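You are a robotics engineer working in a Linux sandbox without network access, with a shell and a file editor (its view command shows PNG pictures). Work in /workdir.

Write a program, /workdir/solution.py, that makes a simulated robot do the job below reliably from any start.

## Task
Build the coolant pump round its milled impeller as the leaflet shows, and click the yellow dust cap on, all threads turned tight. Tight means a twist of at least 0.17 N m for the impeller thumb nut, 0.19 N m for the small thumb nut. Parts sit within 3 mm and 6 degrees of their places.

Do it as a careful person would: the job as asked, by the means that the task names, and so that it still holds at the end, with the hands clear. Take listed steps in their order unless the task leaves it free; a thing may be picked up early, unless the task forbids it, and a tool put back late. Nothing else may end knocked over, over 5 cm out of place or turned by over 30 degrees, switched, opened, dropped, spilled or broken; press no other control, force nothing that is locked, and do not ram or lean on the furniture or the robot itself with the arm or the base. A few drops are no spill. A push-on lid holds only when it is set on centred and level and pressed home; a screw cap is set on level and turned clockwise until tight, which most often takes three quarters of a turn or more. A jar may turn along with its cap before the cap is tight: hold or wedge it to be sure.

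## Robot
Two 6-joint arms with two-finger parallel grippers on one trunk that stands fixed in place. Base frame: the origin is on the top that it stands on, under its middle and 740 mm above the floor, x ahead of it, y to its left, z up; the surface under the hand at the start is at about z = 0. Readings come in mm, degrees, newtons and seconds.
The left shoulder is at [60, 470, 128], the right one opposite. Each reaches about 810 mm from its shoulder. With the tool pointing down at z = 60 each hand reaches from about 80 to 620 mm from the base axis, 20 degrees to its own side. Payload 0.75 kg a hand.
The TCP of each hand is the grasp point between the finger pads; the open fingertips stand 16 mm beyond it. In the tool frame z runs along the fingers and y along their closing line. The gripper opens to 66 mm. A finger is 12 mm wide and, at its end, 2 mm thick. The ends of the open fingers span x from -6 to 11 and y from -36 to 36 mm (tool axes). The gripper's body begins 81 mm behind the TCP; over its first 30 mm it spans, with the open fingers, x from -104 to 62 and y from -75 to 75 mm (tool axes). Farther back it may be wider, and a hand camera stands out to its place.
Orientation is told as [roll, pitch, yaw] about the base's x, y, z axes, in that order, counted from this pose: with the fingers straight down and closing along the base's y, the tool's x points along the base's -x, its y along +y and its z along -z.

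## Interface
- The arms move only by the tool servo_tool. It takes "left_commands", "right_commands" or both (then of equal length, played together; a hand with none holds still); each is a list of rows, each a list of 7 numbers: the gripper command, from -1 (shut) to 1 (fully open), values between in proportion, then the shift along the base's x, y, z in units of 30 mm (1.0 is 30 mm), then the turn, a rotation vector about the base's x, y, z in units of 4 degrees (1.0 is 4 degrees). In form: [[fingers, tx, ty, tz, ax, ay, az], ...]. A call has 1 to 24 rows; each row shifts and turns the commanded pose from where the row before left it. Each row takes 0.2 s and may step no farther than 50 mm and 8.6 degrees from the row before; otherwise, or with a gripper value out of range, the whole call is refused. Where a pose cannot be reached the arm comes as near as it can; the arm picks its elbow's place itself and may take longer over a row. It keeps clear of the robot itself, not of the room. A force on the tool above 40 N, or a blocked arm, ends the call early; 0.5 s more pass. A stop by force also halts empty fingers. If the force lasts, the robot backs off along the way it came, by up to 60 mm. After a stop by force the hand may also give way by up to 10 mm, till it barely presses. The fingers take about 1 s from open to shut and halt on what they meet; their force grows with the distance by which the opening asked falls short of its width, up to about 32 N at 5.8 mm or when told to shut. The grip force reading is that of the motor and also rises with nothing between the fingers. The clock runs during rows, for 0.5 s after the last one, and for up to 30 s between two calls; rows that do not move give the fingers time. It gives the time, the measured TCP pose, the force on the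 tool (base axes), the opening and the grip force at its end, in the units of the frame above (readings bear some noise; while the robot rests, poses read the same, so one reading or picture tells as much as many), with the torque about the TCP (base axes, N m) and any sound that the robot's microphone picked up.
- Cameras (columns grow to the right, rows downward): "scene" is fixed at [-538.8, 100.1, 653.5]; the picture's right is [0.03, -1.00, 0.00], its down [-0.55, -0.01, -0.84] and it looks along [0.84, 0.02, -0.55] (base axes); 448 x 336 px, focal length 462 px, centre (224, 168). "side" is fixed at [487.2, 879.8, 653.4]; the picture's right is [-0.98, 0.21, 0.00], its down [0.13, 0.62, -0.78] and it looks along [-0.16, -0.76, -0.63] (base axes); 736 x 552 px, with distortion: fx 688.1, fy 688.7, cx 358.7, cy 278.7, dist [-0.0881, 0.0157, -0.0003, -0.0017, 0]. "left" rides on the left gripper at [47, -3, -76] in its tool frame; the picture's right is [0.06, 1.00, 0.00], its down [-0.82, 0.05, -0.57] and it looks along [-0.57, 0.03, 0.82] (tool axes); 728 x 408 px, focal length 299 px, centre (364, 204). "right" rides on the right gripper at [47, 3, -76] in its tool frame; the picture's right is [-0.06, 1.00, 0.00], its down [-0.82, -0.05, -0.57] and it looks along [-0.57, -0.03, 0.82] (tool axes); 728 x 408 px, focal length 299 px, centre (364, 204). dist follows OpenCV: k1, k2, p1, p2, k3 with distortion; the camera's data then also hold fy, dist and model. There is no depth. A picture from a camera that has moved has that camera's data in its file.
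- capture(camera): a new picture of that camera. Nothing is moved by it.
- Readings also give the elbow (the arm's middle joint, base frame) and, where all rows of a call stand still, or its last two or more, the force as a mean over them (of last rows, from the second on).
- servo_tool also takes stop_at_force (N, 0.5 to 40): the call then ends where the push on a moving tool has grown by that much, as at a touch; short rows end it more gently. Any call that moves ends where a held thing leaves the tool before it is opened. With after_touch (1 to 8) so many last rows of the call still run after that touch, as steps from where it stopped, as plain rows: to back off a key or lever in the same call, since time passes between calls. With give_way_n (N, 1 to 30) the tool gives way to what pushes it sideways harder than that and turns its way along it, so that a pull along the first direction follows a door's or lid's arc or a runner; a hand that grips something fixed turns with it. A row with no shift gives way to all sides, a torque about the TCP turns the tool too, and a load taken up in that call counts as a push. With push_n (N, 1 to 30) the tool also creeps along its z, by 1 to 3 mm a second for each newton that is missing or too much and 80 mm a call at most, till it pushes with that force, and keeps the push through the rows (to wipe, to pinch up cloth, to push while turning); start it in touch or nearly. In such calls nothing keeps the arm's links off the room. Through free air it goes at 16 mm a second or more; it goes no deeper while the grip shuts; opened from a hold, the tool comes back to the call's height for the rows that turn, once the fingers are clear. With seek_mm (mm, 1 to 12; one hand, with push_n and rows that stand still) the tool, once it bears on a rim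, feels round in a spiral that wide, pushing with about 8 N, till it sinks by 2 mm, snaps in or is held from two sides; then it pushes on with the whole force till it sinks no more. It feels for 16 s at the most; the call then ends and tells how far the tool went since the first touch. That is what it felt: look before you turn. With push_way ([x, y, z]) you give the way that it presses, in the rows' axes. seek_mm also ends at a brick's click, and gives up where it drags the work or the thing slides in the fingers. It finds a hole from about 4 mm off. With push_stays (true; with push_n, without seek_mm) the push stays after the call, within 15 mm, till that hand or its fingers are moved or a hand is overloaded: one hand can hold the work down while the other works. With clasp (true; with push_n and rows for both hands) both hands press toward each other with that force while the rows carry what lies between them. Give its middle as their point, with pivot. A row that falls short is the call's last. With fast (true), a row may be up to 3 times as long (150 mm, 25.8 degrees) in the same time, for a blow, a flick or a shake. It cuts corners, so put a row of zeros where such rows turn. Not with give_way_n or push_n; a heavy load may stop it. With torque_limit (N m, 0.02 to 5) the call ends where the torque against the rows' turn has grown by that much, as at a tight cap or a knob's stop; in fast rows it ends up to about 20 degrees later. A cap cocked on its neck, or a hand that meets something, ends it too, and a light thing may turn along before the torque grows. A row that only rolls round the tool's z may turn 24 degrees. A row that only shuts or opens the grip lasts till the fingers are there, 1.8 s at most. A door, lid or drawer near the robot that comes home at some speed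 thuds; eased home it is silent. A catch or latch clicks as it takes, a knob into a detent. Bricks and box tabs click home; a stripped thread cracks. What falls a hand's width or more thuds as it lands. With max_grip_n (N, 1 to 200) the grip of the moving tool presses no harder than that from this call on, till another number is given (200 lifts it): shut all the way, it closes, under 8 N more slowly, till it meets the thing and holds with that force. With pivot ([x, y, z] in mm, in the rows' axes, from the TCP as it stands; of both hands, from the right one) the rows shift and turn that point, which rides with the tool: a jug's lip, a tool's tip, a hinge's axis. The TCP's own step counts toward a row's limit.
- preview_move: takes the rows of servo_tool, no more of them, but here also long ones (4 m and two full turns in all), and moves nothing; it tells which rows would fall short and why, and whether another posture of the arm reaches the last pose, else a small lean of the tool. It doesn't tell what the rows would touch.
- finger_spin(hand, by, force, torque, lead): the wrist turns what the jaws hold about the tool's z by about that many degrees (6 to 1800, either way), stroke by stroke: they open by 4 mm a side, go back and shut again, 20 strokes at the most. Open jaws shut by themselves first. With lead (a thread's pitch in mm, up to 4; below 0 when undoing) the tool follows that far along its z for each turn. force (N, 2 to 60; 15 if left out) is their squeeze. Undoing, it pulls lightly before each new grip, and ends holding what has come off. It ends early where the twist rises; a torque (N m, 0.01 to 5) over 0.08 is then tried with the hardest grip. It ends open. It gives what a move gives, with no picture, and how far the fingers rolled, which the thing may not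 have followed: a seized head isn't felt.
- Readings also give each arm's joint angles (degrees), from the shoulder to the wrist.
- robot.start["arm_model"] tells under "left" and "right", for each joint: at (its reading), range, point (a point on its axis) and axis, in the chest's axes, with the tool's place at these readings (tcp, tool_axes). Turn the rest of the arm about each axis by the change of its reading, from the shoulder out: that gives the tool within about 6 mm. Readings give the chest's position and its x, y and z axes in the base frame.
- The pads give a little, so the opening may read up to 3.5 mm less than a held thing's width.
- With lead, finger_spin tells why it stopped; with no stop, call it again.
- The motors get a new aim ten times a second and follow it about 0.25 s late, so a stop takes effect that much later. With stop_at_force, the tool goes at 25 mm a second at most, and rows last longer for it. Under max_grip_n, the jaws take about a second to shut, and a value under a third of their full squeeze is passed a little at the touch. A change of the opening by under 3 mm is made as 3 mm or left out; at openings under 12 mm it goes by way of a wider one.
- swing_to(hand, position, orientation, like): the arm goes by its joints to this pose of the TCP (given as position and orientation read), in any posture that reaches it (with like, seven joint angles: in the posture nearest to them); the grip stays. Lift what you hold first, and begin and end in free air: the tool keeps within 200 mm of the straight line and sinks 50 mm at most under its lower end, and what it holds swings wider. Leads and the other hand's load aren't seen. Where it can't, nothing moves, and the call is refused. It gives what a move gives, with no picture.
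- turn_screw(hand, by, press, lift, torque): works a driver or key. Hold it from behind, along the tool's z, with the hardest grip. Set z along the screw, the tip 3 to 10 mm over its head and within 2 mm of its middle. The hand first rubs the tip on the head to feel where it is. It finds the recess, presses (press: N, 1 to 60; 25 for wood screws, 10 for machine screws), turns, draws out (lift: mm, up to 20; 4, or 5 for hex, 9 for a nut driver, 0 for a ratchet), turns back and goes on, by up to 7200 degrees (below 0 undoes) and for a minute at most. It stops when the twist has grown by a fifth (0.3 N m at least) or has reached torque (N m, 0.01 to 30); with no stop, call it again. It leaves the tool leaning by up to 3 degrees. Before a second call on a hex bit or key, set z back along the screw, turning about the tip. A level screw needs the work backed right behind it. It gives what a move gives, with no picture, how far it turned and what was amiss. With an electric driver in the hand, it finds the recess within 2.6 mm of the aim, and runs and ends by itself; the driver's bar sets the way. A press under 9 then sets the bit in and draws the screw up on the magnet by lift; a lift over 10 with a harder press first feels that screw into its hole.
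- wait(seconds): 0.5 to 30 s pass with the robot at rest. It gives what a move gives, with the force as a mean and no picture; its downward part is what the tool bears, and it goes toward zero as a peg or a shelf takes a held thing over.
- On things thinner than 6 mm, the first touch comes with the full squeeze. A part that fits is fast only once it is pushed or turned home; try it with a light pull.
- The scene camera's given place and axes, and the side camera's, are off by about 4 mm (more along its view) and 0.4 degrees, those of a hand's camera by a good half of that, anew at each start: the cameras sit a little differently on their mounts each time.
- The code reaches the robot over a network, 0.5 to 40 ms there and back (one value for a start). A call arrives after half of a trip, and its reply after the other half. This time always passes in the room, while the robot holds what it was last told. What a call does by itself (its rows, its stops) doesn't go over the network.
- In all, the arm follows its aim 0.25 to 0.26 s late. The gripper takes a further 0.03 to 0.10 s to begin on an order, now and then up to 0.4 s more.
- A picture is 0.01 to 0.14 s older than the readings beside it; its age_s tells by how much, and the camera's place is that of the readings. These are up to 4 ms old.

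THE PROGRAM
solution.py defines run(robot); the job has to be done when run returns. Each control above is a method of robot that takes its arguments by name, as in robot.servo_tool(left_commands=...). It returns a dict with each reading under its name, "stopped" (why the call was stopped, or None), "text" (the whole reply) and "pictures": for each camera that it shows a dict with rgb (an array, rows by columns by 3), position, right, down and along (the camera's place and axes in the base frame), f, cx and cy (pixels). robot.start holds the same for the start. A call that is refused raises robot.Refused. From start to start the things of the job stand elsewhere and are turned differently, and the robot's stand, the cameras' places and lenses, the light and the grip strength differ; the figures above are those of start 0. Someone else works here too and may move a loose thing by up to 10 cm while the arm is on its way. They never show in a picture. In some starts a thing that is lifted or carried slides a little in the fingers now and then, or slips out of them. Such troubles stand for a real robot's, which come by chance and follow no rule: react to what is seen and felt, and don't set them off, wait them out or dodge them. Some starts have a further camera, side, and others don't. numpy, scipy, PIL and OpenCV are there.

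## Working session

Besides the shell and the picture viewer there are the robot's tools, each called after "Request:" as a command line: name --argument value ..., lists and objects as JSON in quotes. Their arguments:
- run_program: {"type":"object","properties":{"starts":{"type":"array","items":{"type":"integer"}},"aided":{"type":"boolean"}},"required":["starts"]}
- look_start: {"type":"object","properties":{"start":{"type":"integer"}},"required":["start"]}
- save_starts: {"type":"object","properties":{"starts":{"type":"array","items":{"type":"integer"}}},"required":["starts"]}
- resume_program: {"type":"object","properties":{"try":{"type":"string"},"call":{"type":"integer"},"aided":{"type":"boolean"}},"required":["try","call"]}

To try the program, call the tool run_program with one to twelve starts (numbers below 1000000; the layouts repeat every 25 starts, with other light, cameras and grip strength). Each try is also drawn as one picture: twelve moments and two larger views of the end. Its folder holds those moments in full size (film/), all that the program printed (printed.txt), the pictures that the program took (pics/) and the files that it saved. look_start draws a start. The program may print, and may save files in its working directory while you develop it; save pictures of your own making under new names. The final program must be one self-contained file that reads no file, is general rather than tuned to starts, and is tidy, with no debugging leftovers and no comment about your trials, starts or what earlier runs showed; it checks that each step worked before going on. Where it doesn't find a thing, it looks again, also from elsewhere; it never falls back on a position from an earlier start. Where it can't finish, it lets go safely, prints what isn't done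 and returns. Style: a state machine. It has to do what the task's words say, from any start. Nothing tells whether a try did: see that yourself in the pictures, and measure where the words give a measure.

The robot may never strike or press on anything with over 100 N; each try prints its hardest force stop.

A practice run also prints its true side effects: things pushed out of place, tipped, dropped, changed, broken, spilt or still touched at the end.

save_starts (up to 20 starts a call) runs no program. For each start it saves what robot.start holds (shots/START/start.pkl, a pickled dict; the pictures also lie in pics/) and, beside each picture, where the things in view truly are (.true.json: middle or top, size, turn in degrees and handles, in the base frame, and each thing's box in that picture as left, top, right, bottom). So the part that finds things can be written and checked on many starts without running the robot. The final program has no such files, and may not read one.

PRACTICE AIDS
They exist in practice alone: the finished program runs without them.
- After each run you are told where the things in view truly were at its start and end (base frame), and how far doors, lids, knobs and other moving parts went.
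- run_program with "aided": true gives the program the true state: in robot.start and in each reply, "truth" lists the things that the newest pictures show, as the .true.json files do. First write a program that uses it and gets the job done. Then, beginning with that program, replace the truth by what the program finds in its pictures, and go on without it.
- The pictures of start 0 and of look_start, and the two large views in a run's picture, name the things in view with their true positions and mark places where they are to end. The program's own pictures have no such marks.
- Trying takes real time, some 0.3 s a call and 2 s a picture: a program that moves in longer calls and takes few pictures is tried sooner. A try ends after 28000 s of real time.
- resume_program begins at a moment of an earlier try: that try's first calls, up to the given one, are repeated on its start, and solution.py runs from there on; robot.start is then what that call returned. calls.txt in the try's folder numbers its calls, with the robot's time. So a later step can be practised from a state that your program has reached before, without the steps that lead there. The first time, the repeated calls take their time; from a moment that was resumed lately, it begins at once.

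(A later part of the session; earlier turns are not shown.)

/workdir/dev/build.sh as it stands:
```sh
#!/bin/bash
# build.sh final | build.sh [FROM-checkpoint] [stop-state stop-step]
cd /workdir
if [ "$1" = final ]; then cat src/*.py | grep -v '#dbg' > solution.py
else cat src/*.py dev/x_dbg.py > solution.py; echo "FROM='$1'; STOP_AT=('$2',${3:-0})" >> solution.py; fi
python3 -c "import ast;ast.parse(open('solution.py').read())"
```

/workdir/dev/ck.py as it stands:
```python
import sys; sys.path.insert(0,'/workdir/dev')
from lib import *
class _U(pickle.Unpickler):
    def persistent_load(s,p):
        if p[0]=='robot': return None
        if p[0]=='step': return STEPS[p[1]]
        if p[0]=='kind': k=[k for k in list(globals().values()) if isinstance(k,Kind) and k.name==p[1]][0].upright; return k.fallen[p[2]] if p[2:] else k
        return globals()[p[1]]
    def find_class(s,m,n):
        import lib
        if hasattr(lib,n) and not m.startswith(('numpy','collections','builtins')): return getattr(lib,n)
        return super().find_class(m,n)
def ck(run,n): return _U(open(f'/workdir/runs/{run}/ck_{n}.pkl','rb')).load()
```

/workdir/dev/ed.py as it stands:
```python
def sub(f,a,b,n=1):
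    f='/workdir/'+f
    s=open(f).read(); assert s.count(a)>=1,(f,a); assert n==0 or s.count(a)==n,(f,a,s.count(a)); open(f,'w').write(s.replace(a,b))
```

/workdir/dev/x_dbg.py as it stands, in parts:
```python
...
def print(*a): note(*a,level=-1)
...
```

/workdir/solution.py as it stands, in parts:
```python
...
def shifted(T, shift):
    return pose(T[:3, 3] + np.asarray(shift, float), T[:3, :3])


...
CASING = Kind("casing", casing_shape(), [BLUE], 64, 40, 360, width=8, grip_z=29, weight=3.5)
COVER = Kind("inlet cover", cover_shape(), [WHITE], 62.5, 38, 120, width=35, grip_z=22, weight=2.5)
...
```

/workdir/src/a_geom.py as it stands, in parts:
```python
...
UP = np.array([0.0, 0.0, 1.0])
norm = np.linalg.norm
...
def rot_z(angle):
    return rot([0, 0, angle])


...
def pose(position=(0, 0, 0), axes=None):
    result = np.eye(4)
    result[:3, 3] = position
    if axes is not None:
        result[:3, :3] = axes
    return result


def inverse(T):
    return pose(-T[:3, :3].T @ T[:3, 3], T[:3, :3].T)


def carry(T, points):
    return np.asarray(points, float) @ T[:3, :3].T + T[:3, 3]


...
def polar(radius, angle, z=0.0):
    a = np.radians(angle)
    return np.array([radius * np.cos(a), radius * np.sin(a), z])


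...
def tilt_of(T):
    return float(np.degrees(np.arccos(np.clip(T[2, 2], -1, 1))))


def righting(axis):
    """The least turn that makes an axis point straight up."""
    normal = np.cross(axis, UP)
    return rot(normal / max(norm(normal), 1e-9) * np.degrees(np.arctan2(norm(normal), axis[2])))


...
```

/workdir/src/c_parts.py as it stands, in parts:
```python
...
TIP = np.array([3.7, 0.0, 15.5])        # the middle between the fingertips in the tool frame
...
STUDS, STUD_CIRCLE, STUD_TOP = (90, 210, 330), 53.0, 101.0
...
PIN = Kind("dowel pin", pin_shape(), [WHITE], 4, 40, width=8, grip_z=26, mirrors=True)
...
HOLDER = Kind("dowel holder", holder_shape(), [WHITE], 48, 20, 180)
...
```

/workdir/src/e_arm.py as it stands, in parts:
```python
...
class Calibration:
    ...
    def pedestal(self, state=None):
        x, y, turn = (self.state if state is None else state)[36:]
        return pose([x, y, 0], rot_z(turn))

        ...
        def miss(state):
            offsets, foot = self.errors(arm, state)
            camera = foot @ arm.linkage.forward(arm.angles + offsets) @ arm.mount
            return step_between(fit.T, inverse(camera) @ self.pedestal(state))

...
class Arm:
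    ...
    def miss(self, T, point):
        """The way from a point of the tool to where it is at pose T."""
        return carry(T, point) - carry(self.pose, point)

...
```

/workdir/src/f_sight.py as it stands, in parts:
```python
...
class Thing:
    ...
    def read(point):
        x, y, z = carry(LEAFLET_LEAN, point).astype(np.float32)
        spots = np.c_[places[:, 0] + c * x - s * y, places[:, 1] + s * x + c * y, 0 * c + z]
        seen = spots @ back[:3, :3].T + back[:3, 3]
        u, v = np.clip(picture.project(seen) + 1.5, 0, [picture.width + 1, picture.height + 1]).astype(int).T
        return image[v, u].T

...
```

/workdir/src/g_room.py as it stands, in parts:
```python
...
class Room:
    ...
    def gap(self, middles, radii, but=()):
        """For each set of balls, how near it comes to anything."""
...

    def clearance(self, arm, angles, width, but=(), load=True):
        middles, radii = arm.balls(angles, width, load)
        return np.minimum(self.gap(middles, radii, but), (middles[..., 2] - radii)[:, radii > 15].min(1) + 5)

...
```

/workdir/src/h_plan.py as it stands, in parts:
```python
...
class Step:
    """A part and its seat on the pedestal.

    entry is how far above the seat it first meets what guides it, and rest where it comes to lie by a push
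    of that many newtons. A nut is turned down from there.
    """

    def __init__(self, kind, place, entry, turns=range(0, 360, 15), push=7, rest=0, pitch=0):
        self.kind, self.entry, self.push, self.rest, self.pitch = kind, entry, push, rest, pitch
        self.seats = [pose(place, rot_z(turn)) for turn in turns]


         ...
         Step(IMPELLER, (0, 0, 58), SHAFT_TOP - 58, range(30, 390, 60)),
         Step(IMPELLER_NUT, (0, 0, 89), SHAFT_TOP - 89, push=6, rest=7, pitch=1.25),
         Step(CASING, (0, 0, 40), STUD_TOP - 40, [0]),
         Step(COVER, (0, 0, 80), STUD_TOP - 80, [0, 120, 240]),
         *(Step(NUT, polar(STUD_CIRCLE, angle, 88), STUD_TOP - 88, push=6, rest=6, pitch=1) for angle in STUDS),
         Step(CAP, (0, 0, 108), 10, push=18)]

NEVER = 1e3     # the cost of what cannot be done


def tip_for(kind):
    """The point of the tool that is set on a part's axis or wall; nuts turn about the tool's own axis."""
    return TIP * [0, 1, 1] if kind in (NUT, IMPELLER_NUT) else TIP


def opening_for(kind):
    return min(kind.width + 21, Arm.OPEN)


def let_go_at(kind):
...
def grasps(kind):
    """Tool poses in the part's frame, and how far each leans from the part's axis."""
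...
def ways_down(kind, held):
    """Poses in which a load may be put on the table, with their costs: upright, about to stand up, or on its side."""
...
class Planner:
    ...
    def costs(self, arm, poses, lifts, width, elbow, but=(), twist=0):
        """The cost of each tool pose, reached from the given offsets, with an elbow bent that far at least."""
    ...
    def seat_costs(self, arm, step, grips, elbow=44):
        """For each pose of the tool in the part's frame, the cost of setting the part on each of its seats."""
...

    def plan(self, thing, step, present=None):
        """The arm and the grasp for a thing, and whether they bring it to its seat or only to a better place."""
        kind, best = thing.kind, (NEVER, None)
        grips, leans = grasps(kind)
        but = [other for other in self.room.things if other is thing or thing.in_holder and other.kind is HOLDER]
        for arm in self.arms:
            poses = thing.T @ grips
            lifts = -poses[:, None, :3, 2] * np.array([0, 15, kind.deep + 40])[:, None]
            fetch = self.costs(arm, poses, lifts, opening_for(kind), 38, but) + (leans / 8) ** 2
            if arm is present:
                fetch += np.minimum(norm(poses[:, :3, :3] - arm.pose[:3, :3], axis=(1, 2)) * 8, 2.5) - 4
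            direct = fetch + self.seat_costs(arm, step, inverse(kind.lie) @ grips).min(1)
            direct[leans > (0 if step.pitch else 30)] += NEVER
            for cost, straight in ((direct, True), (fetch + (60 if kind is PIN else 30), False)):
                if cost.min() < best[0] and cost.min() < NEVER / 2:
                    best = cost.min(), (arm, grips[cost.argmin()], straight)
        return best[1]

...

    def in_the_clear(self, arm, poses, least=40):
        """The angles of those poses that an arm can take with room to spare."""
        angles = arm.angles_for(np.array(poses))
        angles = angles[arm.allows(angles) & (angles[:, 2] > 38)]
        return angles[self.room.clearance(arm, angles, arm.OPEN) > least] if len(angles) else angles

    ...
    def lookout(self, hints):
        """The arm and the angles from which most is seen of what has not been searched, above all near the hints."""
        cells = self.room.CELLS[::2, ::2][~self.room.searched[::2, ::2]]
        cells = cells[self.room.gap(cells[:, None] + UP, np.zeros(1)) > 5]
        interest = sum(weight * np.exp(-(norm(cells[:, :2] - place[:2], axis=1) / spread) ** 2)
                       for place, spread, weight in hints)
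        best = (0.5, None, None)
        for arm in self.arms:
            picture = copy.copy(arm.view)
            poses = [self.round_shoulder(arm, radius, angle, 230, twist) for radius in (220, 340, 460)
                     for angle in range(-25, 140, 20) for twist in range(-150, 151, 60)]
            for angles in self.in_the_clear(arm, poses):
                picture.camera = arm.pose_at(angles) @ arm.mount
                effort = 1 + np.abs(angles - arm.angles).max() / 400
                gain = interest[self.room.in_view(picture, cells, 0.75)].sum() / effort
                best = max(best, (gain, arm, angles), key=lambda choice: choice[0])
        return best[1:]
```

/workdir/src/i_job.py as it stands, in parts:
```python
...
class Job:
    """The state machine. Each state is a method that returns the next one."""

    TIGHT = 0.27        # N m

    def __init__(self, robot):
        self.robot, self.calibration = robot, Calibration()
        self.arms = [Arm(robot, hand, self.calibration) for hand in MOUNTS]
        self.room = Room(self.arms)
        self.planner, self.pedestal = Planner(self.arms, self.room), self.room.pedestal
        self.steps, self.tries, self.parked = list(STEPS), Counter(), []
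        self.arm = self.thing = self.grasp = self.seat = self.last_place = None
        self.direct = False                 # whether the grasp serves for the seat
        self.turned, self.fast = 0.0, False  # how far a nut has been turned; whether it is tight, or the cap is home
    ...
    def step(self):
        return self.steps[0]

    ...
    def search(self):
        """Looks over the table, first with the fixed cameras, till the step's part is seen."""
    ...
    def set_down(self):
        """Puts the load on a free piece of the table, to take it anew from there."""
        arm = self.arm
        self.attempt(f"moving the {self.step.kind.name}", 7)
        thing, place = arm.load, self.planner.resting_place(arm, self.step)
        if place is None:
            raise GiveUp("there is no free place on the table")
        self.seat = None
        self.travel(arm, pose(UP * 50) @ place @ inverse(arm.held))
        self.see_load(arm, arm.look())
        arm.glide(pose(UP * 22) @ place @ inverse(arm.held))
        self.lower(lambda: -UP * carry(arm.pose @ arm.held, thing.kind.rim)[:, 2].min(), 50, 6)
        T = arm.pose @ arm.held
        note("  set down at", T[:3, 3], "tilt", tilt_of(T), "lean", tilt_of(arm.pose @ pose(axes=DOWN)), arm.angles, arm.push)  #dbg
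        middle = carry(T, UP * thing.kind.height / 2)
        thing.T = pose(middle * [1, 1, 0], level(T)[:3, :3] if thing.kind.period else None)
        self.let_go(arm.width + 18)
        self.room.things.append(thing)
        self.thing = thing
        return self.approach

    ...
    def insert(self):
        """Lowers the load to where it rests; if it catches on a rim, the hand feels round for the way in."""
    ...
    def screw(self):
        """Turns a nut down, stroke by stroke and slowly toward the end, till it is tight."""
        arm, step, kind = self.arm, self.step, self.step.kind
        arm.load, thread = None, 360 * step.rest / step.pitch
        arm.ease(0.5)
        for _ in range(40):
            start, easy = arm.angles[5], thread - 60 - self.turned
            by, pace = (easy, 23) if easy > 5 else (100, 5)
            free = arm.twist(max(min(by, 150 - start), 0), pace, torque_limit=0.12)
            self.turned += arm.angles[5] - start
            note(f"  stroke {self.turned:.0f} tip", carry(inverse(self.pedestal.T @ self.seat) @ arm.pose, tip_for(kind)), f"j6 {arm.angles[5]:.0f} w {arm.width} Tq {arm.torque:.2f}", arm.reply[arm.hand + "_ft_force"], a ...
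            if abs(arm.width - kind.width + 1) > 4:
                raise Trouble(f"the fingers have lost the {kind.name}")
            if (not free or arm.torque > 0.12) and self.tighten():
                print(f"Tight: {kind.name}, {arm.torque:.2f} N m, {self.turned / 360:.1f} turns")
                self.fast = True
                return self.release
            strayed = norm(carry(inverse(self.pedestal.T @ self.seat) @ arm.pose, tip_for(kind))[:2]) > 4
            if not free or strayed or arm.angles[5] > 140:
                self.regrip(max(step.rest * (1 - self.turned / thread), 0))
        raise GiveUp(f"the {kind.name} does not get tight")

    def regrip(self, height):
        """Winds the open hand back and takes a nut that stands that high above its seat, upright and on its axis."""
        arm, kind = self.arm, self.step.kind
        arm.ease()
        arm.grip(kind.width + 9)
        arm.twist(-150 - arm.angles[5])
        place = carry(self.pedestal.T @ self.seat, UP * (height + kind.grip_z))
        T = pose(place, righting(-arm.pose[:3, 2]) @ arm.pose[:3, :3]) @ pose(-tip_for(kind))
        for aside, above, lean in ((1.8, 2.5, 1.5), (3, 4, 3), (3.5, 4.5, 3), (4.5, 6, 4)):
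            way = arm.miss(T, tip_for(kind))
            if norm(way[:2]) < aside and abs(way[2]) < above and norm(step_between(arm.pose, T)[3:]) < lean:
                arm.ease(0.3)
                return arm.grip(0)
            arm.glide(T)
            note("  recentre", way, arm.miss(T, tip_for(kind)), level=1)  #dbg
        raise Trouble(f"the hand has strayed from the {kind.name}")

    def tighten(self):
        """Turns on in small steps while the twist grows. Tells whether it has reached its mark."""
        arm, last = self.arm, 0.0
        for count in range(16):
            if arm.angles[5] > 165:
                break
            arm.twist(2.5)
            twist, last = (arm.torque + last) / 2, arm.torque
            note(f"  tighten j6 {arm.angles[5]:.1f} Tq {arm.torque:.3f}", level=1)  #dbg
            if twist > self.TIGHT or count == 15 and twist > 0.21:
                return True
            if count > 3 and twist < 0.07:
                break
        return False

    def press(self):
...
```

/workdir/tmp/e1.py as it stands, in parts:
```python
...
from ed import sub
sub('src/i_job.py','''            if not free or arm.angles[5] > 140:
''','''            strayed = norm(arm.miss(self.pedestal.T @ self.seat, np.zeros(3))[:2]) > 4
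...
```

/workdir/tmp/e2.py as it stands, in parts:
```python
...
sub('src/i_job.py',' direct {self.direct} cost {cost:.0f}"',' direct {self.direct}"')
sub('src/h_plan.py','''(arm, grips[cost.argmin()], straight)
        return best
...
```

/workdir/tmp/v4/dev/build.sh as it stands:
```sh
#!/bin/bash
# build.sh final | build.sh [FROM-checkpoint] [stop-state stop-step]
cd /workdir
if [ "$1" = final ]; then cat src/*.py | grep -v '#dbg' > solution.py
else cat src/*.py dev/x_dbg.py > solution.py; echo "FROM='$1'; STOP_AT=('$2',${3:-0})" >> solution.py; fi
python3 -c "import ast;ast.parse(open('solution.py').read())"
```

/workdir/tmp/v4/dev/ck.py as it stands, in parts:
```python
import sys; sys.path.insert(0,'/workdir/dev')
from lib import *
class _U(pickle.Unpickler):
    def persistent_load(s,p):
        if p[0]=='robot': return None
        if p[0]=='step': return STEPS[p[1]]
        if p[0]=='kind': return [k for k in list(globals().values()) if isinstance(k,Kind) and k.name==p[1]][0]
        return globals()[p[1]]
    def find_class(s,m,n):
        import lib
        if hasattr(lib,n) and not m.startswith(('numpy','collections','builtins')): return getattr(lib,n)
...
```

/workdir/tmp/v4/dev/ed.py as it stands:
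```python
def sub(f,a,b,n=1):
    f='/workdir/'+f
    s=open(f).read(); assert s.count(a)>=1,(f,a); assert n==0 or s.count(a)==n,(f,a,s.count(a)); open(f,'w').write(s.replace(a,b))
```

```bash
cd /workdir && python3 - <<'EOF'
import sys; sys.path.insert(0,'dev')
from ed import sub
s=open('src/h_plan.py').read()
a=s.index('    def plan(self'); b=s.index('    def in_the_clear')
new='''    def fetch_costs(self, arm, kind, poses, elbow, but=()):
        """For each pose of the tool, the cost of taking a kind of thing there."""
        lifts = -poses[:, None, :3, 2] * np.array([0, 15, kind.deep + 40])[:, None]
        return self.costs(arm, poses, lifts, opening_for(kind), elbow, but)

    def onward_costs(self, arm, step, kind):
        """For each grasp of a kind of thing, the cost of bringing it to its seat without a change of grip."""
        grips, leans = grasps(kind)
        steepest = 0 if step.pitch else 30
        return self.seat_costs(arm, step, inverse(kind.lie) @ grips).min(1) + NEVER * (leans > steepest)

    def plan(self, thing, step, present=None):
        """The arm and the grasp for a thing, and whether they bring it to its seat or only to a better place."""
        kind, choices, best = thing.kind, [], (NEVER / 2, None)
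        grips, leans = grasps(kind)
        but = [other for other in self.room.things if other is thing or thing.in_holder and other.kind is HOLDER]
        for arm in self.arms:
            poses = thing.T @ grips
            fetch = self.fetch_costs(arm, kind, poses, 38, but) + (leans / 8) ** 2
            if arm is present:
                fetch += np.minimum(norm(poses[:, :3, :3] - arm.pose[:3, :3], axis=(1, 2)) * 8, 2.5) - 4
            for cost, direct in ((fetch + self.onward_costs(arm, step, kind), True),
                                 (fetch + (60 if kind is PIN else 30), False)):
                choices.append((cost.min(), arm, grips[cost.argmin()], direct))
        for cost, arm, grip, direct in sorted(choices, key=cost_of):
            if cost < best[0] and not direct:
                cost += np.clip(self.resting_place(arm, step, inverse(grip) @ kind.lie)[0] - 25, 0, DEAD_END)
            best = min(best, (cost, (arm, grip, direct)), key=cost_of)
        return best[1]

    def resting_cells(self, kind, arms):
        """Places on the table with room for a part, apart from each other, and best within reach of these arms."""
        room, chosen = self.room, []
        cells = room.CELLS[room.bare]
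        ring = [polar(0.75 * kind.radius, angle, 5) for angle in range(0, 360, 45)]
        cost = crowding(room.free_round(cells[:, None] + ring))
        for arm in arms:
            distance = norm(cells[:, :2] - arm.linkage.shoulder[:2], axis=1)
            cost += np.interp(distance, (150, 230, 500, 580, 720, 1000), (50, 0, 0, 12, 50, 80))
        while len(chosen) < 16 and cost.min(initial=NEVER) < NEVER / 2:
            chosen.append(cells[cost.argmin()])
            cost[norm(cells - chosen[-1], axis=1) < 15 + 2 * len(chosen)] = NEVER
        return chosen

    def resting_place(self, arm, step, held):
        """The cost and the pose of a free place for a load, at best one from where a hand can take it to its seat."""
        kind, best, lifts = step.kind, (NEVER / 2, None), np.outer((0, 20, 60), UP)
        grips, leans = grasps(kind)
        onward, builder = min(((self.onward_costs(other, step, kind) + (leans / 8) ** 2, other) for other in self.arms),
                              key=lambda choice: choice[0].min())
        for cell in self.resting_cells(kind, (arm, builder)):
            upright = np.array([pose(cell, rot_z(turn)) for turn in range(0, 360, 15)])
            fetch = self.fetch_costs(builder, kind, (upright[:, None] @ grips).reshape(-1, 4, 4), 42)
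            later = np.minimum((fetch.reshape(len(upright), -1) + onward - onward.min()).min(1), DEAD_END)
            later += norm(cell[:2] - self.room.pedestal.T[:2, 3]) / 100
            later += crowding(self.room.free_round(np.array([carry(T, kind.shape.points[::3]) for T in upright])))
            for way, cost in ways_down(kind, held):
                if later.min() + cost < best[0]:
                    total = later + cost + self.costs(arm, upright @ way @ inverse(held), lifts, kind.width + 16, 38)
                    best = min(best, (total.min(), upright[total.argmin()] @ way), key=cost_of)
        return best

'''
s=s[:a]+new+s[b:]
open('src/h_plan.py','w').write(s)
sub('src/h_plan.py','''NEVER = 1e3     # the cost of what cannot be done
''','''NEVER = 1e3     # the cost of what cannot be done
DEAD_END = 300  # the cost of leaving a part where no hand can take it on to its seat


def cost_of(choice):
    return choice[0]


def crowding(free):
    """The cost of putting a part down with so little room round it."""
    return np.interp(free, (10, 15, 30, 55), (NEVER, 30, 8, 0))
''')
sub('src/h_plan.py','''best = max(best, (gain, arm, angles), key=lambda choice: choice[0])''','''best = max(best, (gain, arm, angles), key=lambda choice: choice[0])''')
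sub('src/h_plan.py','''    of that many newtons. A nut is turned down from there.
    """

    def __init__(self, kind, place, entry, turns=range(0, 360, 15), push=7, rest=0, pitch=0):
        self.kind, self.entry, self.push, self.rest, self.pitch = kind, entry, push, rest, pitch
''','''    of that many newtons. A nut is turned down from there, till it is tight at that many N m.
    """

    def __init__(self, kind, place, entry, turns=range(0, 360, 15), push=7, rest=0, pitch=0, tight=0):
        self.kind, self.entry, self.push, self.rest, self.pitch, self.tight = kind, entry, push, rest, pitch, tight
''')
sub('src/h_plan.py','push=6, rest=7, pitch=1.25),','push=6, rest=7, pitch=1.25, tight=0.17),')
sub('src/h_plan.py','''STUD_TOP - 88, push=6, rest=6, pitch=1) for angle in STUDS),''','''STUD_TOP - 88, push=6, rest=6, pitch=1, tight=0.19)
           for angle in STUDS),''')
sub('src/g_room.py','''    def clearance(self, arm''','''    def free_round(self, points):
        """For each set of points, how far it keeps from anything, and from where no table has been seen."""
        inland = cv2.distanceTransform(self.bare.astype(np.uint8), cv2.DIST_L2, 5) * self.CELL
        index = np.round((points - self.CELLS[0, 0])[..., :2] / self.CELL).astype(int)
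        i, j = np.moveaxis(np.clip(index, 0, np.array(inland.shape) - 1), -1, 0)
        return np.minimum(2 * inland[i, j].min(1), self.gap(points, np.zeros(1)))

    def clearance(self, arm''')
sub('src/i_job.py','''        thing, place = arm.load, self.planner.resting_place(arm, self.step)
''','''        thing, (_, place) = arm.load, self.planner.resting_place(arm, self.step, arm.held)
''')
sub('src/i_job.py','''    TIGHT = 0.27        # N m

''','')
sub('src/i_job.py','''        """Turns on in small steps while the twist grows. Tells whether it has reached its mark."""
        arm, last = self.arm, 0.0
''','''        """Turns on in small steps while the twist grows. Tells whether it has reached its mark.

        The mark allows for the wrist's friction and some more, less each time the fingers have slid close to it.
        """
        arm, last, most = self.arm, 0.0, 0.0
        mark = self.step.tight + max(0.08 - 0.01 * self.tries["tightening"], 0.05)
''')
sub('src/i_job.py','''            if twist > self.TIGHT or count == 15 and twist > 0.21:
                return True
            if count > 3 and twist < 0.07:
                break
        return False
''','''            if twist > mark:
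                print(f"Tight: {self.step.kind.name}, {twist:.2f} N m, {self.turned / 360:.1f} turns")
                return True
            most = max(most, twist)
            if count > 3 and twist < max(0.07, most - 0.08):
                break
        self.tries["tightening"] += most > self.step.tight
        return False
''')
sub('src/i_job.py','''                print(f"Tight: {kind.name}, {arm.torque:.2f} N m, {self.turned / 360:.1f} turns")
''','')
sub('src/i_job.py','''        T = pose(place, righting(-arm.pose[:3, 2]) @ arm.pose[:3, :3]) @ pose(-tip_for(kind))
        for aside, above, lean in ((1.8, 2.5, 1.5), (3, 4, 3), (3.5, 4.5, 3), (4.5, 6, 4)):
            way = arm.miss(T, tip_for(kind))
''','''        tip = (tip_for(kind) + TIP) / 2 if self.tries["tightening"] else tip_for(kind)  # farther from the pads' edge
        T = pose(place, righting(-arm.pose[:3, 2]) @ arm.pose[:3, :3]) @ pose(-tip)
        for aside, above, lean in ((1.8, 2.5, 1.5), (3, 4, 3), (3.5, 4.5, 3), (4.5, 6, 4)):
            way = arm.miss(T, tip)
''')
EOF
cat > tmp/rp2.py <<'EOF'
import sys; sys.path.insert(0,'/workdir/dev')
from ck import *
import re
for d in sorted(glob.glob('/workdir/runs/04[02]_start*')):
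    run=d.split('/')[-1]
    for l in open(d+'/log.txt'):
        m=re.match(r'0 \[(\d+)\] == set_down',l)
        if m:
            n,truth,job,name=ck(run,m[1]); t=time.time()
            c,T=job.planner.resting_place(job.arm,job.step,job.arm.held); t=time.time()-t
            old=re.search(r'\[(\d+)\]   set down at (\[.*?\])',''.join(x for x in open(d+'/log.txt') if 'set down at' in x and int(re.search(r'\[(\d+)\]',x)[1])>int(m[1])))
            print(run,job.step.kind.name,job.arm.hand,round(c,1),None if T is None else (T[:3,3].round(),round(tilt_of(T))),'old',old and old[2],f'{t:.1f}s')
EOF
python3 tmp/rp2.py
```

```text
040_start602 small thumb nut right 1.8 (array([165., -45.,   0.]), 0) old [136.7 -14.5   0.8] 3.7s
040_start603 small thumb nut right 2.1 (array([120.,   0.,   0.]), 0) old [119.1  -0.   -0.3] 2.9s
040_start605 small thumb nut right 2.0 (array([150., -30.,   0.]), 0) old [135.7 -14.9   0.8] 2.6s
040_start605 small thumb nut right 1.9 (array([150., -30.,   0.]), 0) old [134.7 -14.3   1.2] 3.6s
040_start606 small thumb nut left 3.8 (array([90., 60.,  0.]), 0) old [104.8 -45.5   0.2] 3.1s
040_start607 small thumb nut right 2.1 (array([165., -45.,   0.]), 0) old [133.7 -14.1   0.7] 2.7s
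040_start607 small thumb nut right 2.0 (array([165., -45.,   0.]), 0) old [134.  -14.5   0.7] 2.9s
040_start609 impeller thumb nut left 5.7 (array([-210.,  195.,    0.]), 0) old [131.3 178.8  -0.3] 1.8s
040_start609 inlet cover right 13.8 (array([-240.,  -30.,    0.]), 0) old [-240.6    1.    -3.1] 2.4s
040_start609 small thumb nut right 5.6 (array([ 90., -60.,   0.]), 0) old [ 92.2 -60.7   0.7] 2.9s
040_start610 small thumb nut right 4.4 (array([105.,  30.,   0.]), 0) old [103.7  30.1   1.1] 2.8s
040_start611 small thumb nut right 3.8 (array([240., -45.,   0.]), 0) old [-149.     2.     1.3] 2.7s
040_start611 small thumb nut right 3.6 (array([240., -45.,   0.]), 0) old [239.1 -44.6   1.5] 3.1s
042_start20803 small thumb nut right 2.2 (array([120.,   0.,   0.]), 0) old [121.   -0.1   0.4] 2.9s
042_start20805 small thumb nut right 2.0 (array([150., -30.,   0.]), 0) old [134.8 -15.8   0.7] 2.7s
042_start20805 small thumb nut right 2.0 (array([150., -30.,   0.]), 0) old [134.9 -14.4   1. ] 3.7s
042_start20806 small thumb nut left 3.8 (array([90., 60.,  0.]), 0) old [105.4 -44.2   0.3] 3.0s
042_start20807 small thumb nut right 2.0 (array([165., -45.,   0.]), 0) old [134.1 -14.3   0.6] 2.5s
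042_start20807 small thumb nut right 2.2 (array([165., -45.,   0.]), 0) old [136.3 -14.7   0.9] 2.6s
042_start20809 impeller thumb nut left 3.7 (array([  0., 180.,   0.]), 0) old [131.4 177.8  -0.3] 1.6s
042_start20809 inlet cover right 14.4 (array([300., -45.,   0.]), 0) old None 2.1s
042_start20810 small thumb nut right 5.7 (array([105.,  30.,   0.]), 0) old [103.4  31.    1.4] 2.7s
042_start20824 small thumb nut right 1.8 (array([180.,  45.,   0.]), 0) old [178.6  16.6   1.1] 3.1s
```

```bash
cd /workdir && python3 - <<'EOF'
import sys; sys.path.insert(0,'dev')
from ed import sub
sub('src/h_plan.py','''        cost = crowding(room.free_round(cells[:, None] + ring))
''','''        cost = crowding(room.free_round(cells[:, None] + ring)) + norm(cells - room.pedestal.T[:3, 3], axis=1) / 100
''')
sub('src/h_plan.py','''        for cell in self.resting_cells(kind, (arm, builder)):
            upright = np.array([pose(cell, rot_z(turn)) for turn in range(0, 360, 15)])
            fetch = self.fetch_costs(builder, kind, (upright[:, None] @ grips).reshape(-1, 4, 4), 42)
            later = np.minimum((fetch.reshape(len(upright), -1) + onward - onward.min()).min(1), DEAD_END)
            later += norm(cell[:2] - self.room.pedestal.T[:2, 3]) / 100
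            later += crowding(self.room.free_round(np.array([carry(T, kind.shape.points[::3]) for T in upright])))
            for way, cost in ways_down(kind, held):
''','''        onward -= onward.min()
        grips, onward = grips[onward < 100], onward[onward < 100]
        for cell in self.resting_cells(kind, (arm, builder)):
            upright = np.array([pose(cell, rot_z(turn)) for turn in range(0, 360, 15)])
            later = crowding(self.room.free_round(np.array([carry(T, kind.shape.points[::3]) for T in upright])))
            later += norm(cell - self.room.pedestal.T[:3, 3]) / 100
            if later.min() < best[0]:
                fetch = self.fetch_costs(builder, kind, (upright[:, None] @ grips).reshape(-1, 4, 4), 42)
                later += np.minimum((fetch.reshape(len(upright), -1) + onward).min(1), DEAD_END)
            for way, cost in ways_down(kind, held):
''')
EOF
python3 tmp/rp2.py
```

```text
040_start602 small thumb nut right 1.9 (array([150., -30.,   0.]), 0) old [136.7 -14.5   0.8] 2.6s
040_start603 small thumb nut right 2.1 (array([120.,   0.,   0.]), 0) old [119.1  -0.   -0.3] 1.8s
040_start605 small thumb nut right 2.0 (array([150., -30.,   0.]), 0) old [135.7 -14.9   0.8] 1.7s
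040_start605 small thumb nut right 1.9 (array([150., -30.,   0.]), 0) old [134.7 -14.3   1.2] 2.7s
040_start606 small thumb nut left 3.8 (array([ 90., -60.,   0.]), 0) old [104.8 -45.5   0.2] 2.0s
040_start607 small thumb nut right 2.2 (array([150., -30.,   0.]), 0) old [133.7 -14.1   0.7] 1.6s
040_start607 small thumb nut right 2.1 (array([150., -30.,   0.]), 0) old [134.  -14.5   0.7] 1.8s
040_start609 impeller thumb nut left 2.6 (array([135., 210.,   0.]), 0) old [131.3 178.8  -0.3] 0.9s
040_start609 inlet cover right 12.3 (array([  45., -135.,    0.]), 0) old [-240.6    1.    -3.1] 2.2s
040_start609 small thumb nut right 5.6 (array([ 90., -60.,   0.]), 0) old [ 92.2 -60.7   0.7] 1.8s
040_start610 small thumb nut right 4.4 (array([105.,  30.,   0.]), 0) old [103.7  30.1   1.1] 1.6s
040_start611 small thumb nut right 3.8 (array([240., -45.,   0.]), 0) old [-149.     2.     1.3] 1.6s
040_start611 small thumb nut right 3.6 (array([240., -45.,   0.]), 0) old [239.1 -44.6   1.5] 1.8s
042_start20803 small thumb nut right 2.2 (array([120.,   0.,   0.]), 0) old [121.   -0.1   0.4] 1.5s
042_start20805 small thumb nut right 2.0 (array([150., -30.,   0.]), 0) old [134.8 -15.8   0.7] 1.4s
042_start20805 small thumb nut right 2.0 (array([150., -30.,   0.]), 0) old [134.9 -14.4   1. ] 2.3s
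042_start20806 small thumb nut left 3.8 (array([90., 60.,  0.]), 0) old [105.4 -44.2   0.3] 1.9s
042_start20807 small thumb nut right 2.1 (array([150., -30.,   0.]), 0) old [134.1 -14.3   0.6] 1.7s
042_start20807 small thumb nut right 2.1 (array([150., -30.,   0.]), 0) old [136.3 -14.7   0.9] 2.1s
042_start20809 impeller thumb nut left 2.5 (array([135., 210.,   0.]), 0) old [131.4 177.8  -0.3] 1.0s
042_start20809 inlet cover right 14.4 (array([300., -45.,   0.]), 0) old None 1.9s
042_start20810 small thumb nut right 5.7 (array([105.,  30.,   0.]), 0) old [103.4  31.    1.4] 1.7s
042_start20824 small thumb nut right 1.8 (array([180.,  15.,   0.]), 0) old [178.6  16.6   1.1] 2.1s
```

```bash
cd /workdir && cat > tmp/rp3.py <<'EOF'
import sys; sys.path.insert(0,'/workdir/dev')
from ck import *
import re
rng=np.random.default_rng(int(sys.argv[2]))
for d in sorted(glob.glob(f'/workdir/runs/{sys.argv[1]}_start*')):
    run=d.split('/')[-1]; done=Counter()
    for l in open(d+'/log.txt'):
        m=re.match(r'0 \[(\d+)\] == pick (.*) t=',l)
        if not m: continue
        done[m[2]]+=1
        if done[m[2]]>1 and 'small' not in m[2]: continue
        n,truth,job,name=ck(run,m[1]); thing=job.thing; T0=thing.T; out=[]
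        if thing.kind is PIN: continue
        for k in range(5 if thing.kind in (COVER,CASING) else 2):
            for _ in range(30):
                T=shifted(T0,polar(rng.uniform(40,100),rng.uniform(0,360)))@pose(axes=rot_z(rng.uniform(-30,30)))
                if job.room.gap(carry(T,thing.kind.shape.points)[None],np.zeros(1),[thing])[0]>15: break
            else: continue
            thing.T=T
            p=job.planner.plan(thing,job.step)
            if p is None: out.append(f'NONE@{T[:2,3].round()}')
            elif p[2]: out.append('d')
            else:
                c=job.planner.resting_place(p[0],job.step,inverse(p[1]))[0]; out.append(f'i{c:.0f}'+(f'DEAD@{T[:2,3].round()}' if c>200 else ''))
        print(run,m[2],' '.join(out),flush=True)
EOF
export OMP_NUM_THREADS=1 OPENBLAS_NUM_THREADS=1; (nohup python3 tmp/rp3.py 040 1 > tmp/rp3_040.txt 2>&1; nohup python3 tmp/rp3.py 042 2 > tmp/rp3_042.txt 2>&1) > /dev/null 2>&1 &
dev/build.sh && echo "NOSIDE=True" >> solution.py
```

```text
(no output)
```

Request:
run_program --starts '[20809,20805,30009,30011,30034,30036]' --aided true

```text
start 20809: the program ran to its end; ended at 1194 s after 971 calls; force stops 0; side effects: none; picture: runs/043_start20809/film.png
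truly, at the start (base frame, mm): shaft seal middle [502.0, 465.0, 5.0], turned 77.0 degrees; bronze spacer middle [264.0, 401.0, 5.0], turned -66.0 degrees; milled impeller middle [365.0, 480.0, 16.0], turned -174.0 degrees; pump casing middle [415.0, 213.0, 20.0], turned 47.0 degrees; inlet cover middle [154.0, -261.0, 19.0], turned 146.0 degrees; impeller thumb nut middle [592.0, 230.0, 11.0], turned -113.0 degrees; dust cap middle [120.0, 82.0, 7.0], turned -142.0 degrees; small thumb nut middle [225.0, 242.0, 8.0], turned 62.0 degrees; small thumb nut middle [166.0, -10.0, 8.0], turned 27.0 degrees; small thumb nut middle [-131.0, -21.0, 8.0], turned -32.0 degrees; pump pedestal middle [276.0, 120.0, 51.0], turned -135.0 degrees; leaflet middle [471.0, -145.0, 133.0], turned -136.0 degrees
truly, at the end (base frame, mm): shaft seal middle [276.0, 120.0, 44.0], turned 18.0 degrees; bronze spacer middle [276.0, 120.0, 53.0], turned -112.0 degrees; milled impeller middle [276.0, 120.0, 73.0], turned 162.0 degrees; dowel pin middle [239.0, 157.0, 46.0], turned -121.0 degrees; pump casing middle [274.0, 119.0, 60.0], turned -135.0 degrees; inlet cover middle [264.0, 117.0, 99.0], turned 104.0 degrees; impeller thumb nut middle [276.0, 120.0, 99.0], turned -117.0 degrees; dust cap middle [276.0, 120.0, 115.0], turned -112.0 degrees; small thumb nut middle [225.0, 106.0, 96.0], turned 134.0 degrees; small thumb nut middle [313.0, 83.0, 96.0], turned 42.0 degrees; small thumb nut middle [289.0, 171.0, 96.0], turned 29.0 degrees; pump pedestal middle [276.0, 120.0, 51.0], turned -135.0 degrees; dowel holder middle [183.0, -93.0, 10.0], turned -126.0 degrees; leaflet middle [471.0, -145.0, 133.0], turned -136.0 degrees
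[448] Tight: impeller thumb nut, 0.36 N m, 6.1 turns
[710] Tight: small thumb nut, 0.27 N m, 6.1 turns
[837] Tight: small thumb nut, 0.30 N m, 6.1 turns
[927] Tight: small thumb nut, 0.28 N m, 6.1 turns
[969] The cap has clicked on.
[971] The pump is built.
calls 971 cpu 168

start 20805: the program ran to its end; ended at 1061 s after 871 calls; force stops 0; side effects: none; picture: runs/043_start20805/film.png
truly, at the start (base frame, mm): shaft seal middle [155.0, 83.0, 5.0], turned -108.0 degrees; bronze spacer middle [302.0, 204.0, 5.0], turned -140.0 degrees; milled impeller middle [567.0, 344.0, 16.0], turned 26.0 degrees; dowel pin middle [72.0, -86.0, 24.0], turned -150.0 degrees; dowel pin middle [29.0, -111.0, 24.0], turned -150.0 degrees; pump casing middle [447.0, 125.0, 20.0], turned -148.0 degrees; inlet cover middle [218.0, -160.0, 19.0], turned 33.0 degrees; impeller thumb nut middle [512.0, 245.0, 11.0], turned -142.0 degrees; dust cap middle [-101.0, -232.0, 7.0], turned -60.0 degrees; small thumb nut middle [130.0, -231.0, 8.0], turned -75.0 degrees; small thumb nut middle [150.0, 147.0, 8.0], turned -58.0 degrees; small thumb nut middle [155.0, -367.0, 8.0], turned 24.0 degrees; pump pedestal middle [276.0, 49.0, 51.0], turned -135.0 degrees; dowel holder middle [51.0, -99.0, 10.0], turned -150.0 degrees; leaflet middle [587.0, -129.0, 133.0], turned -141.0 degrees
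truly, at the end (base frame, mm): shaft seal middle [275.0, 50.0, 45.0], turned -108.0 degrees; bronze spacer middle [275.0, 50.0, 53.0], turned -157.0 degrees; milled impeller middle [275.0, 50.0, 73.0], turned -17.0 degrees; dowel pin middle [325.0, 63.0, 46.0], turned -121.0 degrees; dowel pin middle [238.0, 87.0, 46.0], turned -120.0 degrees; pump casing middle [274.0, 48.0, 60.0], turned -136.0 degrees; inlet cover middle [283.0, 41.0, 99.0], turned -136.0 degrees; impeller thumb nut middle [275.0, 50.0, 99.0], turned -122.0 degrees; dust cap middle [275.0, 50.0, 115.0], turned -134.0 degrees; small thumb nut middle [312.0, 12.0, 96.0], turned 26.0 degrees; small thumb nut middle [289.0, 101.0, 96.0], turned -16.0 degrees; small thumb nut middle [224.0, 37.0, 96.0], turned 114.0 degrees; pump pedestal middle [275.0, 50.0, 51.0], turned -136.0 degrees; dowel holder middle [51.0, -98.0, 10.0], turned -148.0 degrees
[365] Tight: impeller thumb nut, 0.27 N m, 6.0 turns
[597] Tight: small thumb nut, 0.30 N m, 6.1 turns
[686] Tight: small thumb nut, 0.30 N m, 6.0 turns
[816] Tight: small thumb nut, 0.28 N m, 6.0 turns
[869] The cap has clicked on.
[871] The pump is built.
calls 871 cpu 149

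start 30009: the program ran to its end; ended at 1072 s after 868 calls; force stops 0; side effects: none; picture: runs/043_start30009/film.png
truly, at the start (base frame, mm): shaft seal middle [502.0, 465.0, 5.0], turned 77.0 degrees; bronze spacer middle [264.0, 401.0, 5.0], turned -66.0 degrees; milled impeller middle [365.0, 480.0, 16.0], turned -174.0 degrees; dowel pin middle [198.0, -75.0, 24.0], turned -126.0 degrees; dowel pin middle [169.0, -115.0, 24.0], turned -126.0 degrees; pump casing middle [415.0, 213.0, 20.0], turned 47.0 degrees; inlet cover middle [154.0, -261.0, 19.0], turned 146.0 degrees; impeller thumb nut middle [592.0, 230.0, 11.0], turned -113.0 degrees; dust cap middle [120.0, 82.0, 7.0], turned -142.0 degrees; small thumb nut middle [225.0, 242.0, 8.0], turned 62.0 degrees; small thumb nut middle [166.0, -10.0, 8.0], turned 27.0 degrees; small thumb nut middle [-131.0, -21.0, 8.0], turned -32.0 degrees; leaflet middle [471.0, -145.0, 133.0], turned -136.0 degrees; pump pedestal middle [276.0, 120.0, 51.0], turned -135.0 degrees; dowel holder middle [184.0, -95.0, 10.0], turned -126.0 degrees
truly, at the end (base frame, mm): shaft seal middle [276.0, 120.0, 44.0], turned 16.0 degrees; bronze spacer middle [276.0, 120.0, 53.0], turned -112.0 degrees; milled impeller middle [276.0, 120.0, 73.0], turned 162.0 degrees; dowel pin middle [239.0, 157.0, 46.0], turned -121.0 degrees; dowel pin middle [326.0, 134.0, 46.0], turned -120.0 degrees; pump casing middle [274.0, 119.0, 60.0], turned -135.0 degrees; inlet cover middle [285.0, 111.0, 99.0], turned -135.0 degrees; impeller thumb nut middle [276.0, 120.0, 99.0], turned -113.0 degrees; dust cap middle [276.0, 120.0, 115.0], turned -111.0 degrees; small thumb nut middle [225.0, 106.0, 96.0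], turned 132.0 degrees; small thumb nut middle [313.0, 83.0, 96.0], turned 40.0 degrees; small thumb nut middle [290.0, 171.0, 96.0], turned 25.0 degrees; pump pedestal middle [276.0, 120.0, 51.0], turned -135.0 degrees; dowel holder middle [184.0, -95.0, 10.0], turned -126.0 degrees; leaflet middle [471.0, -145.0, 133.0], turned -136.0 degrees
[401] Tight: impeller thumb nut, 0.34 N m, 6.0 turns
[610] Tight: small thumb nut, 0.30 N m, 6.0 turns
[737] Tight: small thumb nut, 0.33 N m, 6.1 turns
[823] Tight: small thumb nut, 0.32 N m, 6.1 turns
[866] The cap has clicked on.
[868] The pump is built.
calls 868 cpu 124

start 30011: the program ran to its end; ended at 991 s after 829 calls; force stops 0; side effects: none; picture: runs/043_start30011/film.png
truly, at the start (base frame, mm): shaft seal middle [394.0, 376.0, 5.0], turned 46.0 degrees; bronze spacer middle [315.0, 475.0, 5.0], turned 33.0 degrees; milled impeller middle [600.0, 254.0, 16.0], turned 127.0 degrees; dowel pin middle [152.0, -12.0, 24.0], turned -133.0 degrees; dowel pin middle [118.0, -49.0, 24.0], turned -133.0 degrees; pump casing middle [478.0, 160.0, 20.0], turned -128.0 degrees; inlet cover middle [383.0, -36.0, 19.0], turned 130.0 degrees; impeller thumb nut middle [458.0, 379.0, 11.0], turned 150.0 degrees; dust cap middle [106.0, 86.0, 7.0], turned 72.0 degrees; small thumb nut middle [202.0, 24.0, 8.0], turned 155.0 degrees; small thumb nut middle [4.0, -109.0, 8.0], turned -107.0 degrees; small thumb nut middle [191.0, -248.0, 8.0], turned 122.0 degrees; pump pedestal middle [276.0, 120.0, 51.0], turned -135.0 degrees; dowel holder middle [135.0, -31.0, 10.0], turned -133.0 degrees; leaflet middle [625.0, -88.0, 133.0], turned -136.0 degrees
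truly, at the end (base frame, mm): shaft seal middle [276.0, 120.0, 44.0], turned 1.0 degrees; bronze spacer middle [276.0, 120.0, 53.0], turned -28.0 degrees; milled impeller middle [276.0, 120.0, 73.0], turned 104.0 degrees; dowel pin middle [239.0, 157.0, 46.0], turned -120.0 degrees; dowel pin middle [326.0, 134.0, 46.0], turned -90.0 degrees; pump casing middle [276.0, 118.0, 60.0], turned -135.0 degrees; inlet cover middle [264.0, 116.0, 99.0], turned 105.0 degrees; impeller thumb nut middle [276.0, 120.0, 99.0], turned 152.0 degrees; dust cap middle [276.0, 119.0, 115.0], turned 87.0 degrees; small thumb nut middle [313.0, 83.0, 96.0], turned -146.0 degrees; small thumb nut middle [290.0, 171.0, 96.0], turned -35.0 degrees; small thumb nut middle [225.0, 106.0, 96.0], turned -179.0 degrees; pump pedestal middle [276.0, 120.0, 51.0], turned -135.0 degrees; dowel holder middle [136.0, -30.0, 10.0], turned -134.0 degrees
[337] Tight: impeller thumb nut, 0.28 N m, 6.0 turns
[523] Tight: small thumb nut, 0.31 N m, 6.1 turns
[647] Tight: small thumb nut, 0.29 N m, 6.1 turns
[783] Tight: small thumb nut, 0.27 N m, 6.0 turns
[827] The cap has clicked on.
[829] The pump is built.
calls 829 cpu 116

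start 30034: the program ran to its end; ended at 1117 s after 902 calls; force stops 0; side effects: none; picture: runs/043_start30034/film.png
truly, at the start (base frame, mm): shaft seal middle [502.0, 465.0, 5.0], turned 77.0 degrees; bronze spacer middle [264.0, 401.0, 5.0], turned -66.0 degrees; milled impeller middle [365.0, 480.0, 16.0], turned -174.0 degrees; dowel pin middle [198.0, -75.0, 24.0], turned -126.0 degrees; dowel pin middle [169.0, -115.0, 24.0], turned -126.0 degrees; pump casing middle [415.0, 213.0, 20.0], turned 47.0 degrees; inlet cover middle [154.0, -261.0, 19.0], turned 146.0 degrees; impeller thumb nut middle [592.0, 230.0, 11.0], turned -113.0 degrees; dust cap middle [120.0, 82.0, 7.0], turned -142.0 degrees; small thumb nut middle [225.0, 242.0, 8.0], turned 62.0 degrees; small thumb nut middle [166.0, -10.0, 8.0], turned 27.0 degrees; small thumb nut middle [-131.0, -21.0, 8.0], turned -32.0 degrees; leaflet middle [471.0, -145.0, 133.0], turned -136.0 degrees; dowel holder middle [184.0, -95.0, 10.0], turned -126.0 degrees; pump pedestal middle [276.0, 120.0, 51.0], turned -135.0 degrees
truly, at the end (base frame, mm): shaft seal middle [275.0, 120.0, 44.0], turned 17.0 degrees; bronze spacer middle [276.0, 120.0, 53.0], turned -111.0 degrees; milled impeller middle [276.0, 120.0, 73.0], turned 162.0 degrees; dowel pin middle [239.0, 157.0, 46.0], turned -121.0 degrees; dowel pin middle [326.0, 134.0, 46.0], turned -121.0 degrees; pump casing middle [274.0, 119.0, 60.0], turned -135.0 degrees; inlet cover middle [263.0, 117.0, 99.0], turned 105.0 degrees; impeller thumb nut middle [276.0, 120.0, 99.0], turned -80.0 degrees; dust cap middle [275.0, 120.0, 115.0], turned -110.0 degrees; small thumb nut middle [289.0, 171.0, 96.0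], turned 174.0 degrees; small thumb nut middle [313.0, 83.0, 96.0], turned 40.0 degrees; small thumb nut middle [225.0, 107.0, 96.0], turned -47.0 degrees; pump pedestal middle [276.0, 120.0, 51.0], turned -135.0 degrees; dowel holder middle [183.0, -93.0, 10.0], turned -126.0 degrees; leaflet middle [471.0, -145.0, 133.0], turned -136.0 degrees
[365] Tight: impeller thumb nut, 0.25 N m, 6.1 turns
[468] Trouble: the inlet cover has slipped out of the fingers
[597] Tight: small thumb nut, 0.27 N m, 6.0 turns
[709] Tight: small thumb nut, 0.27 N m, 6.0 turns
[845] Tight: small thumb nut, 0.29 N m, 6.1 turns
[900] The cap has clicked on.
[902] The pump is built.
calls 902 cpu 127

start 30036: the program ran to its end; ended at 1079 s after 947 calls; force stops 0; side effects: none; picture: runs/043_start30036/film.png
truly, at the start (base frame, mm): shaft seal middle [394.0, 376.0, 5.0], turned 46.0 degrees; bronze spacer middle [315.0, 475.0, 5.0], turned 33.0 degrees; milled impeller middle [600.0, 254.0, 16.0], turned 127.0 degrees; dowel pin middle [152.0, -12.0, 24.0], turned -133.0 degrees; dowel pin middle [118.0, -49.0, 24.0], turned -133.0 degrees; pump casing middle [478.0, 160.0, 20.0], turned -128.0 degrees; inlet cover middle [383.0, -36.0, 19.0], turned 130.0 degrees; impeller thumb nut middle [458.0, 379.0, 11.0], turned 150.0 degrees; dust cap middle [106.0, 86.0, 7.0], turned 72.0 degrees; small thumb nut middle [202.0, 24.0, 8.0], turned 155.0 degrees; small thumb nut middle [4.0, -109.0, 8.0], turned -107.0 degrees; small thumb nut middle [191.0, -248.0, 8.0], turned 122.0 degrees; pump pedestal middle [276.0, 120.0, 51.0], turned -135.0 degrees; dowel holder middle [135.0, -30.0, 10.0], turned -133.0 degrees; leaflet middle [625.0, -87.0, 133.0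], turned -136.0 degrees
truly, at the end (base frame, mm): shaft seal middle [276.0, 120.0, 44.0], turned 0.0 degrees; bronze spacer middle [276.0, 120.0, 53.0], turned -8.0 degrees; milled impeller middle [276.0, 120.0, 73.0], turned 104.0 degrees; dowel pin middle [239.0, 157.0, 46.0], turned -115.0 degrees; dowel pin middle [326.0, 134.0, 46.0], turned -90.0 degrees; pump casing middle [276.0, 118.0, 60.0], turned -135.0 degrees; inlet cover middle [265.0, 117.0, 99.0], turned 105.0 degrees; impeller thumb nut middle [276.0, 120.0, 99.0], turned 151.0 degrees; dust cap middle [276.0, 120.0, 116.0], turned 86.0 degrees; small thumb nut middle [313.0, 83.0, 96.0], turned -136.0 degrees; small thumb nut middle [290.0, 171.0, 96.0], turned -19.0 degrees; small thumb nut middle [225.0, 107.0, 96.0], turned -154.0 degrees; pump pedestal middle [276.0, 120.0, 51.0], turned -135.0 degrees; dowel holder middle [134.0, -31.0, 10.0], turned -134.0 degrees
[447] Tight: impeller thumb nut, 0.32 N m, 6.0 turns
[626] Tight: small thumb nut, 0.35 N m, 6.0 turns
[763] Tight: small thumb nut, 0.33 N m, 6.0 turns
[898] Tight: small thumb nut, 0.31 N m, 6.0 turns
[945] The cap has clicked on.
[947] The pump is built.
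calls 947 cpu 111
```

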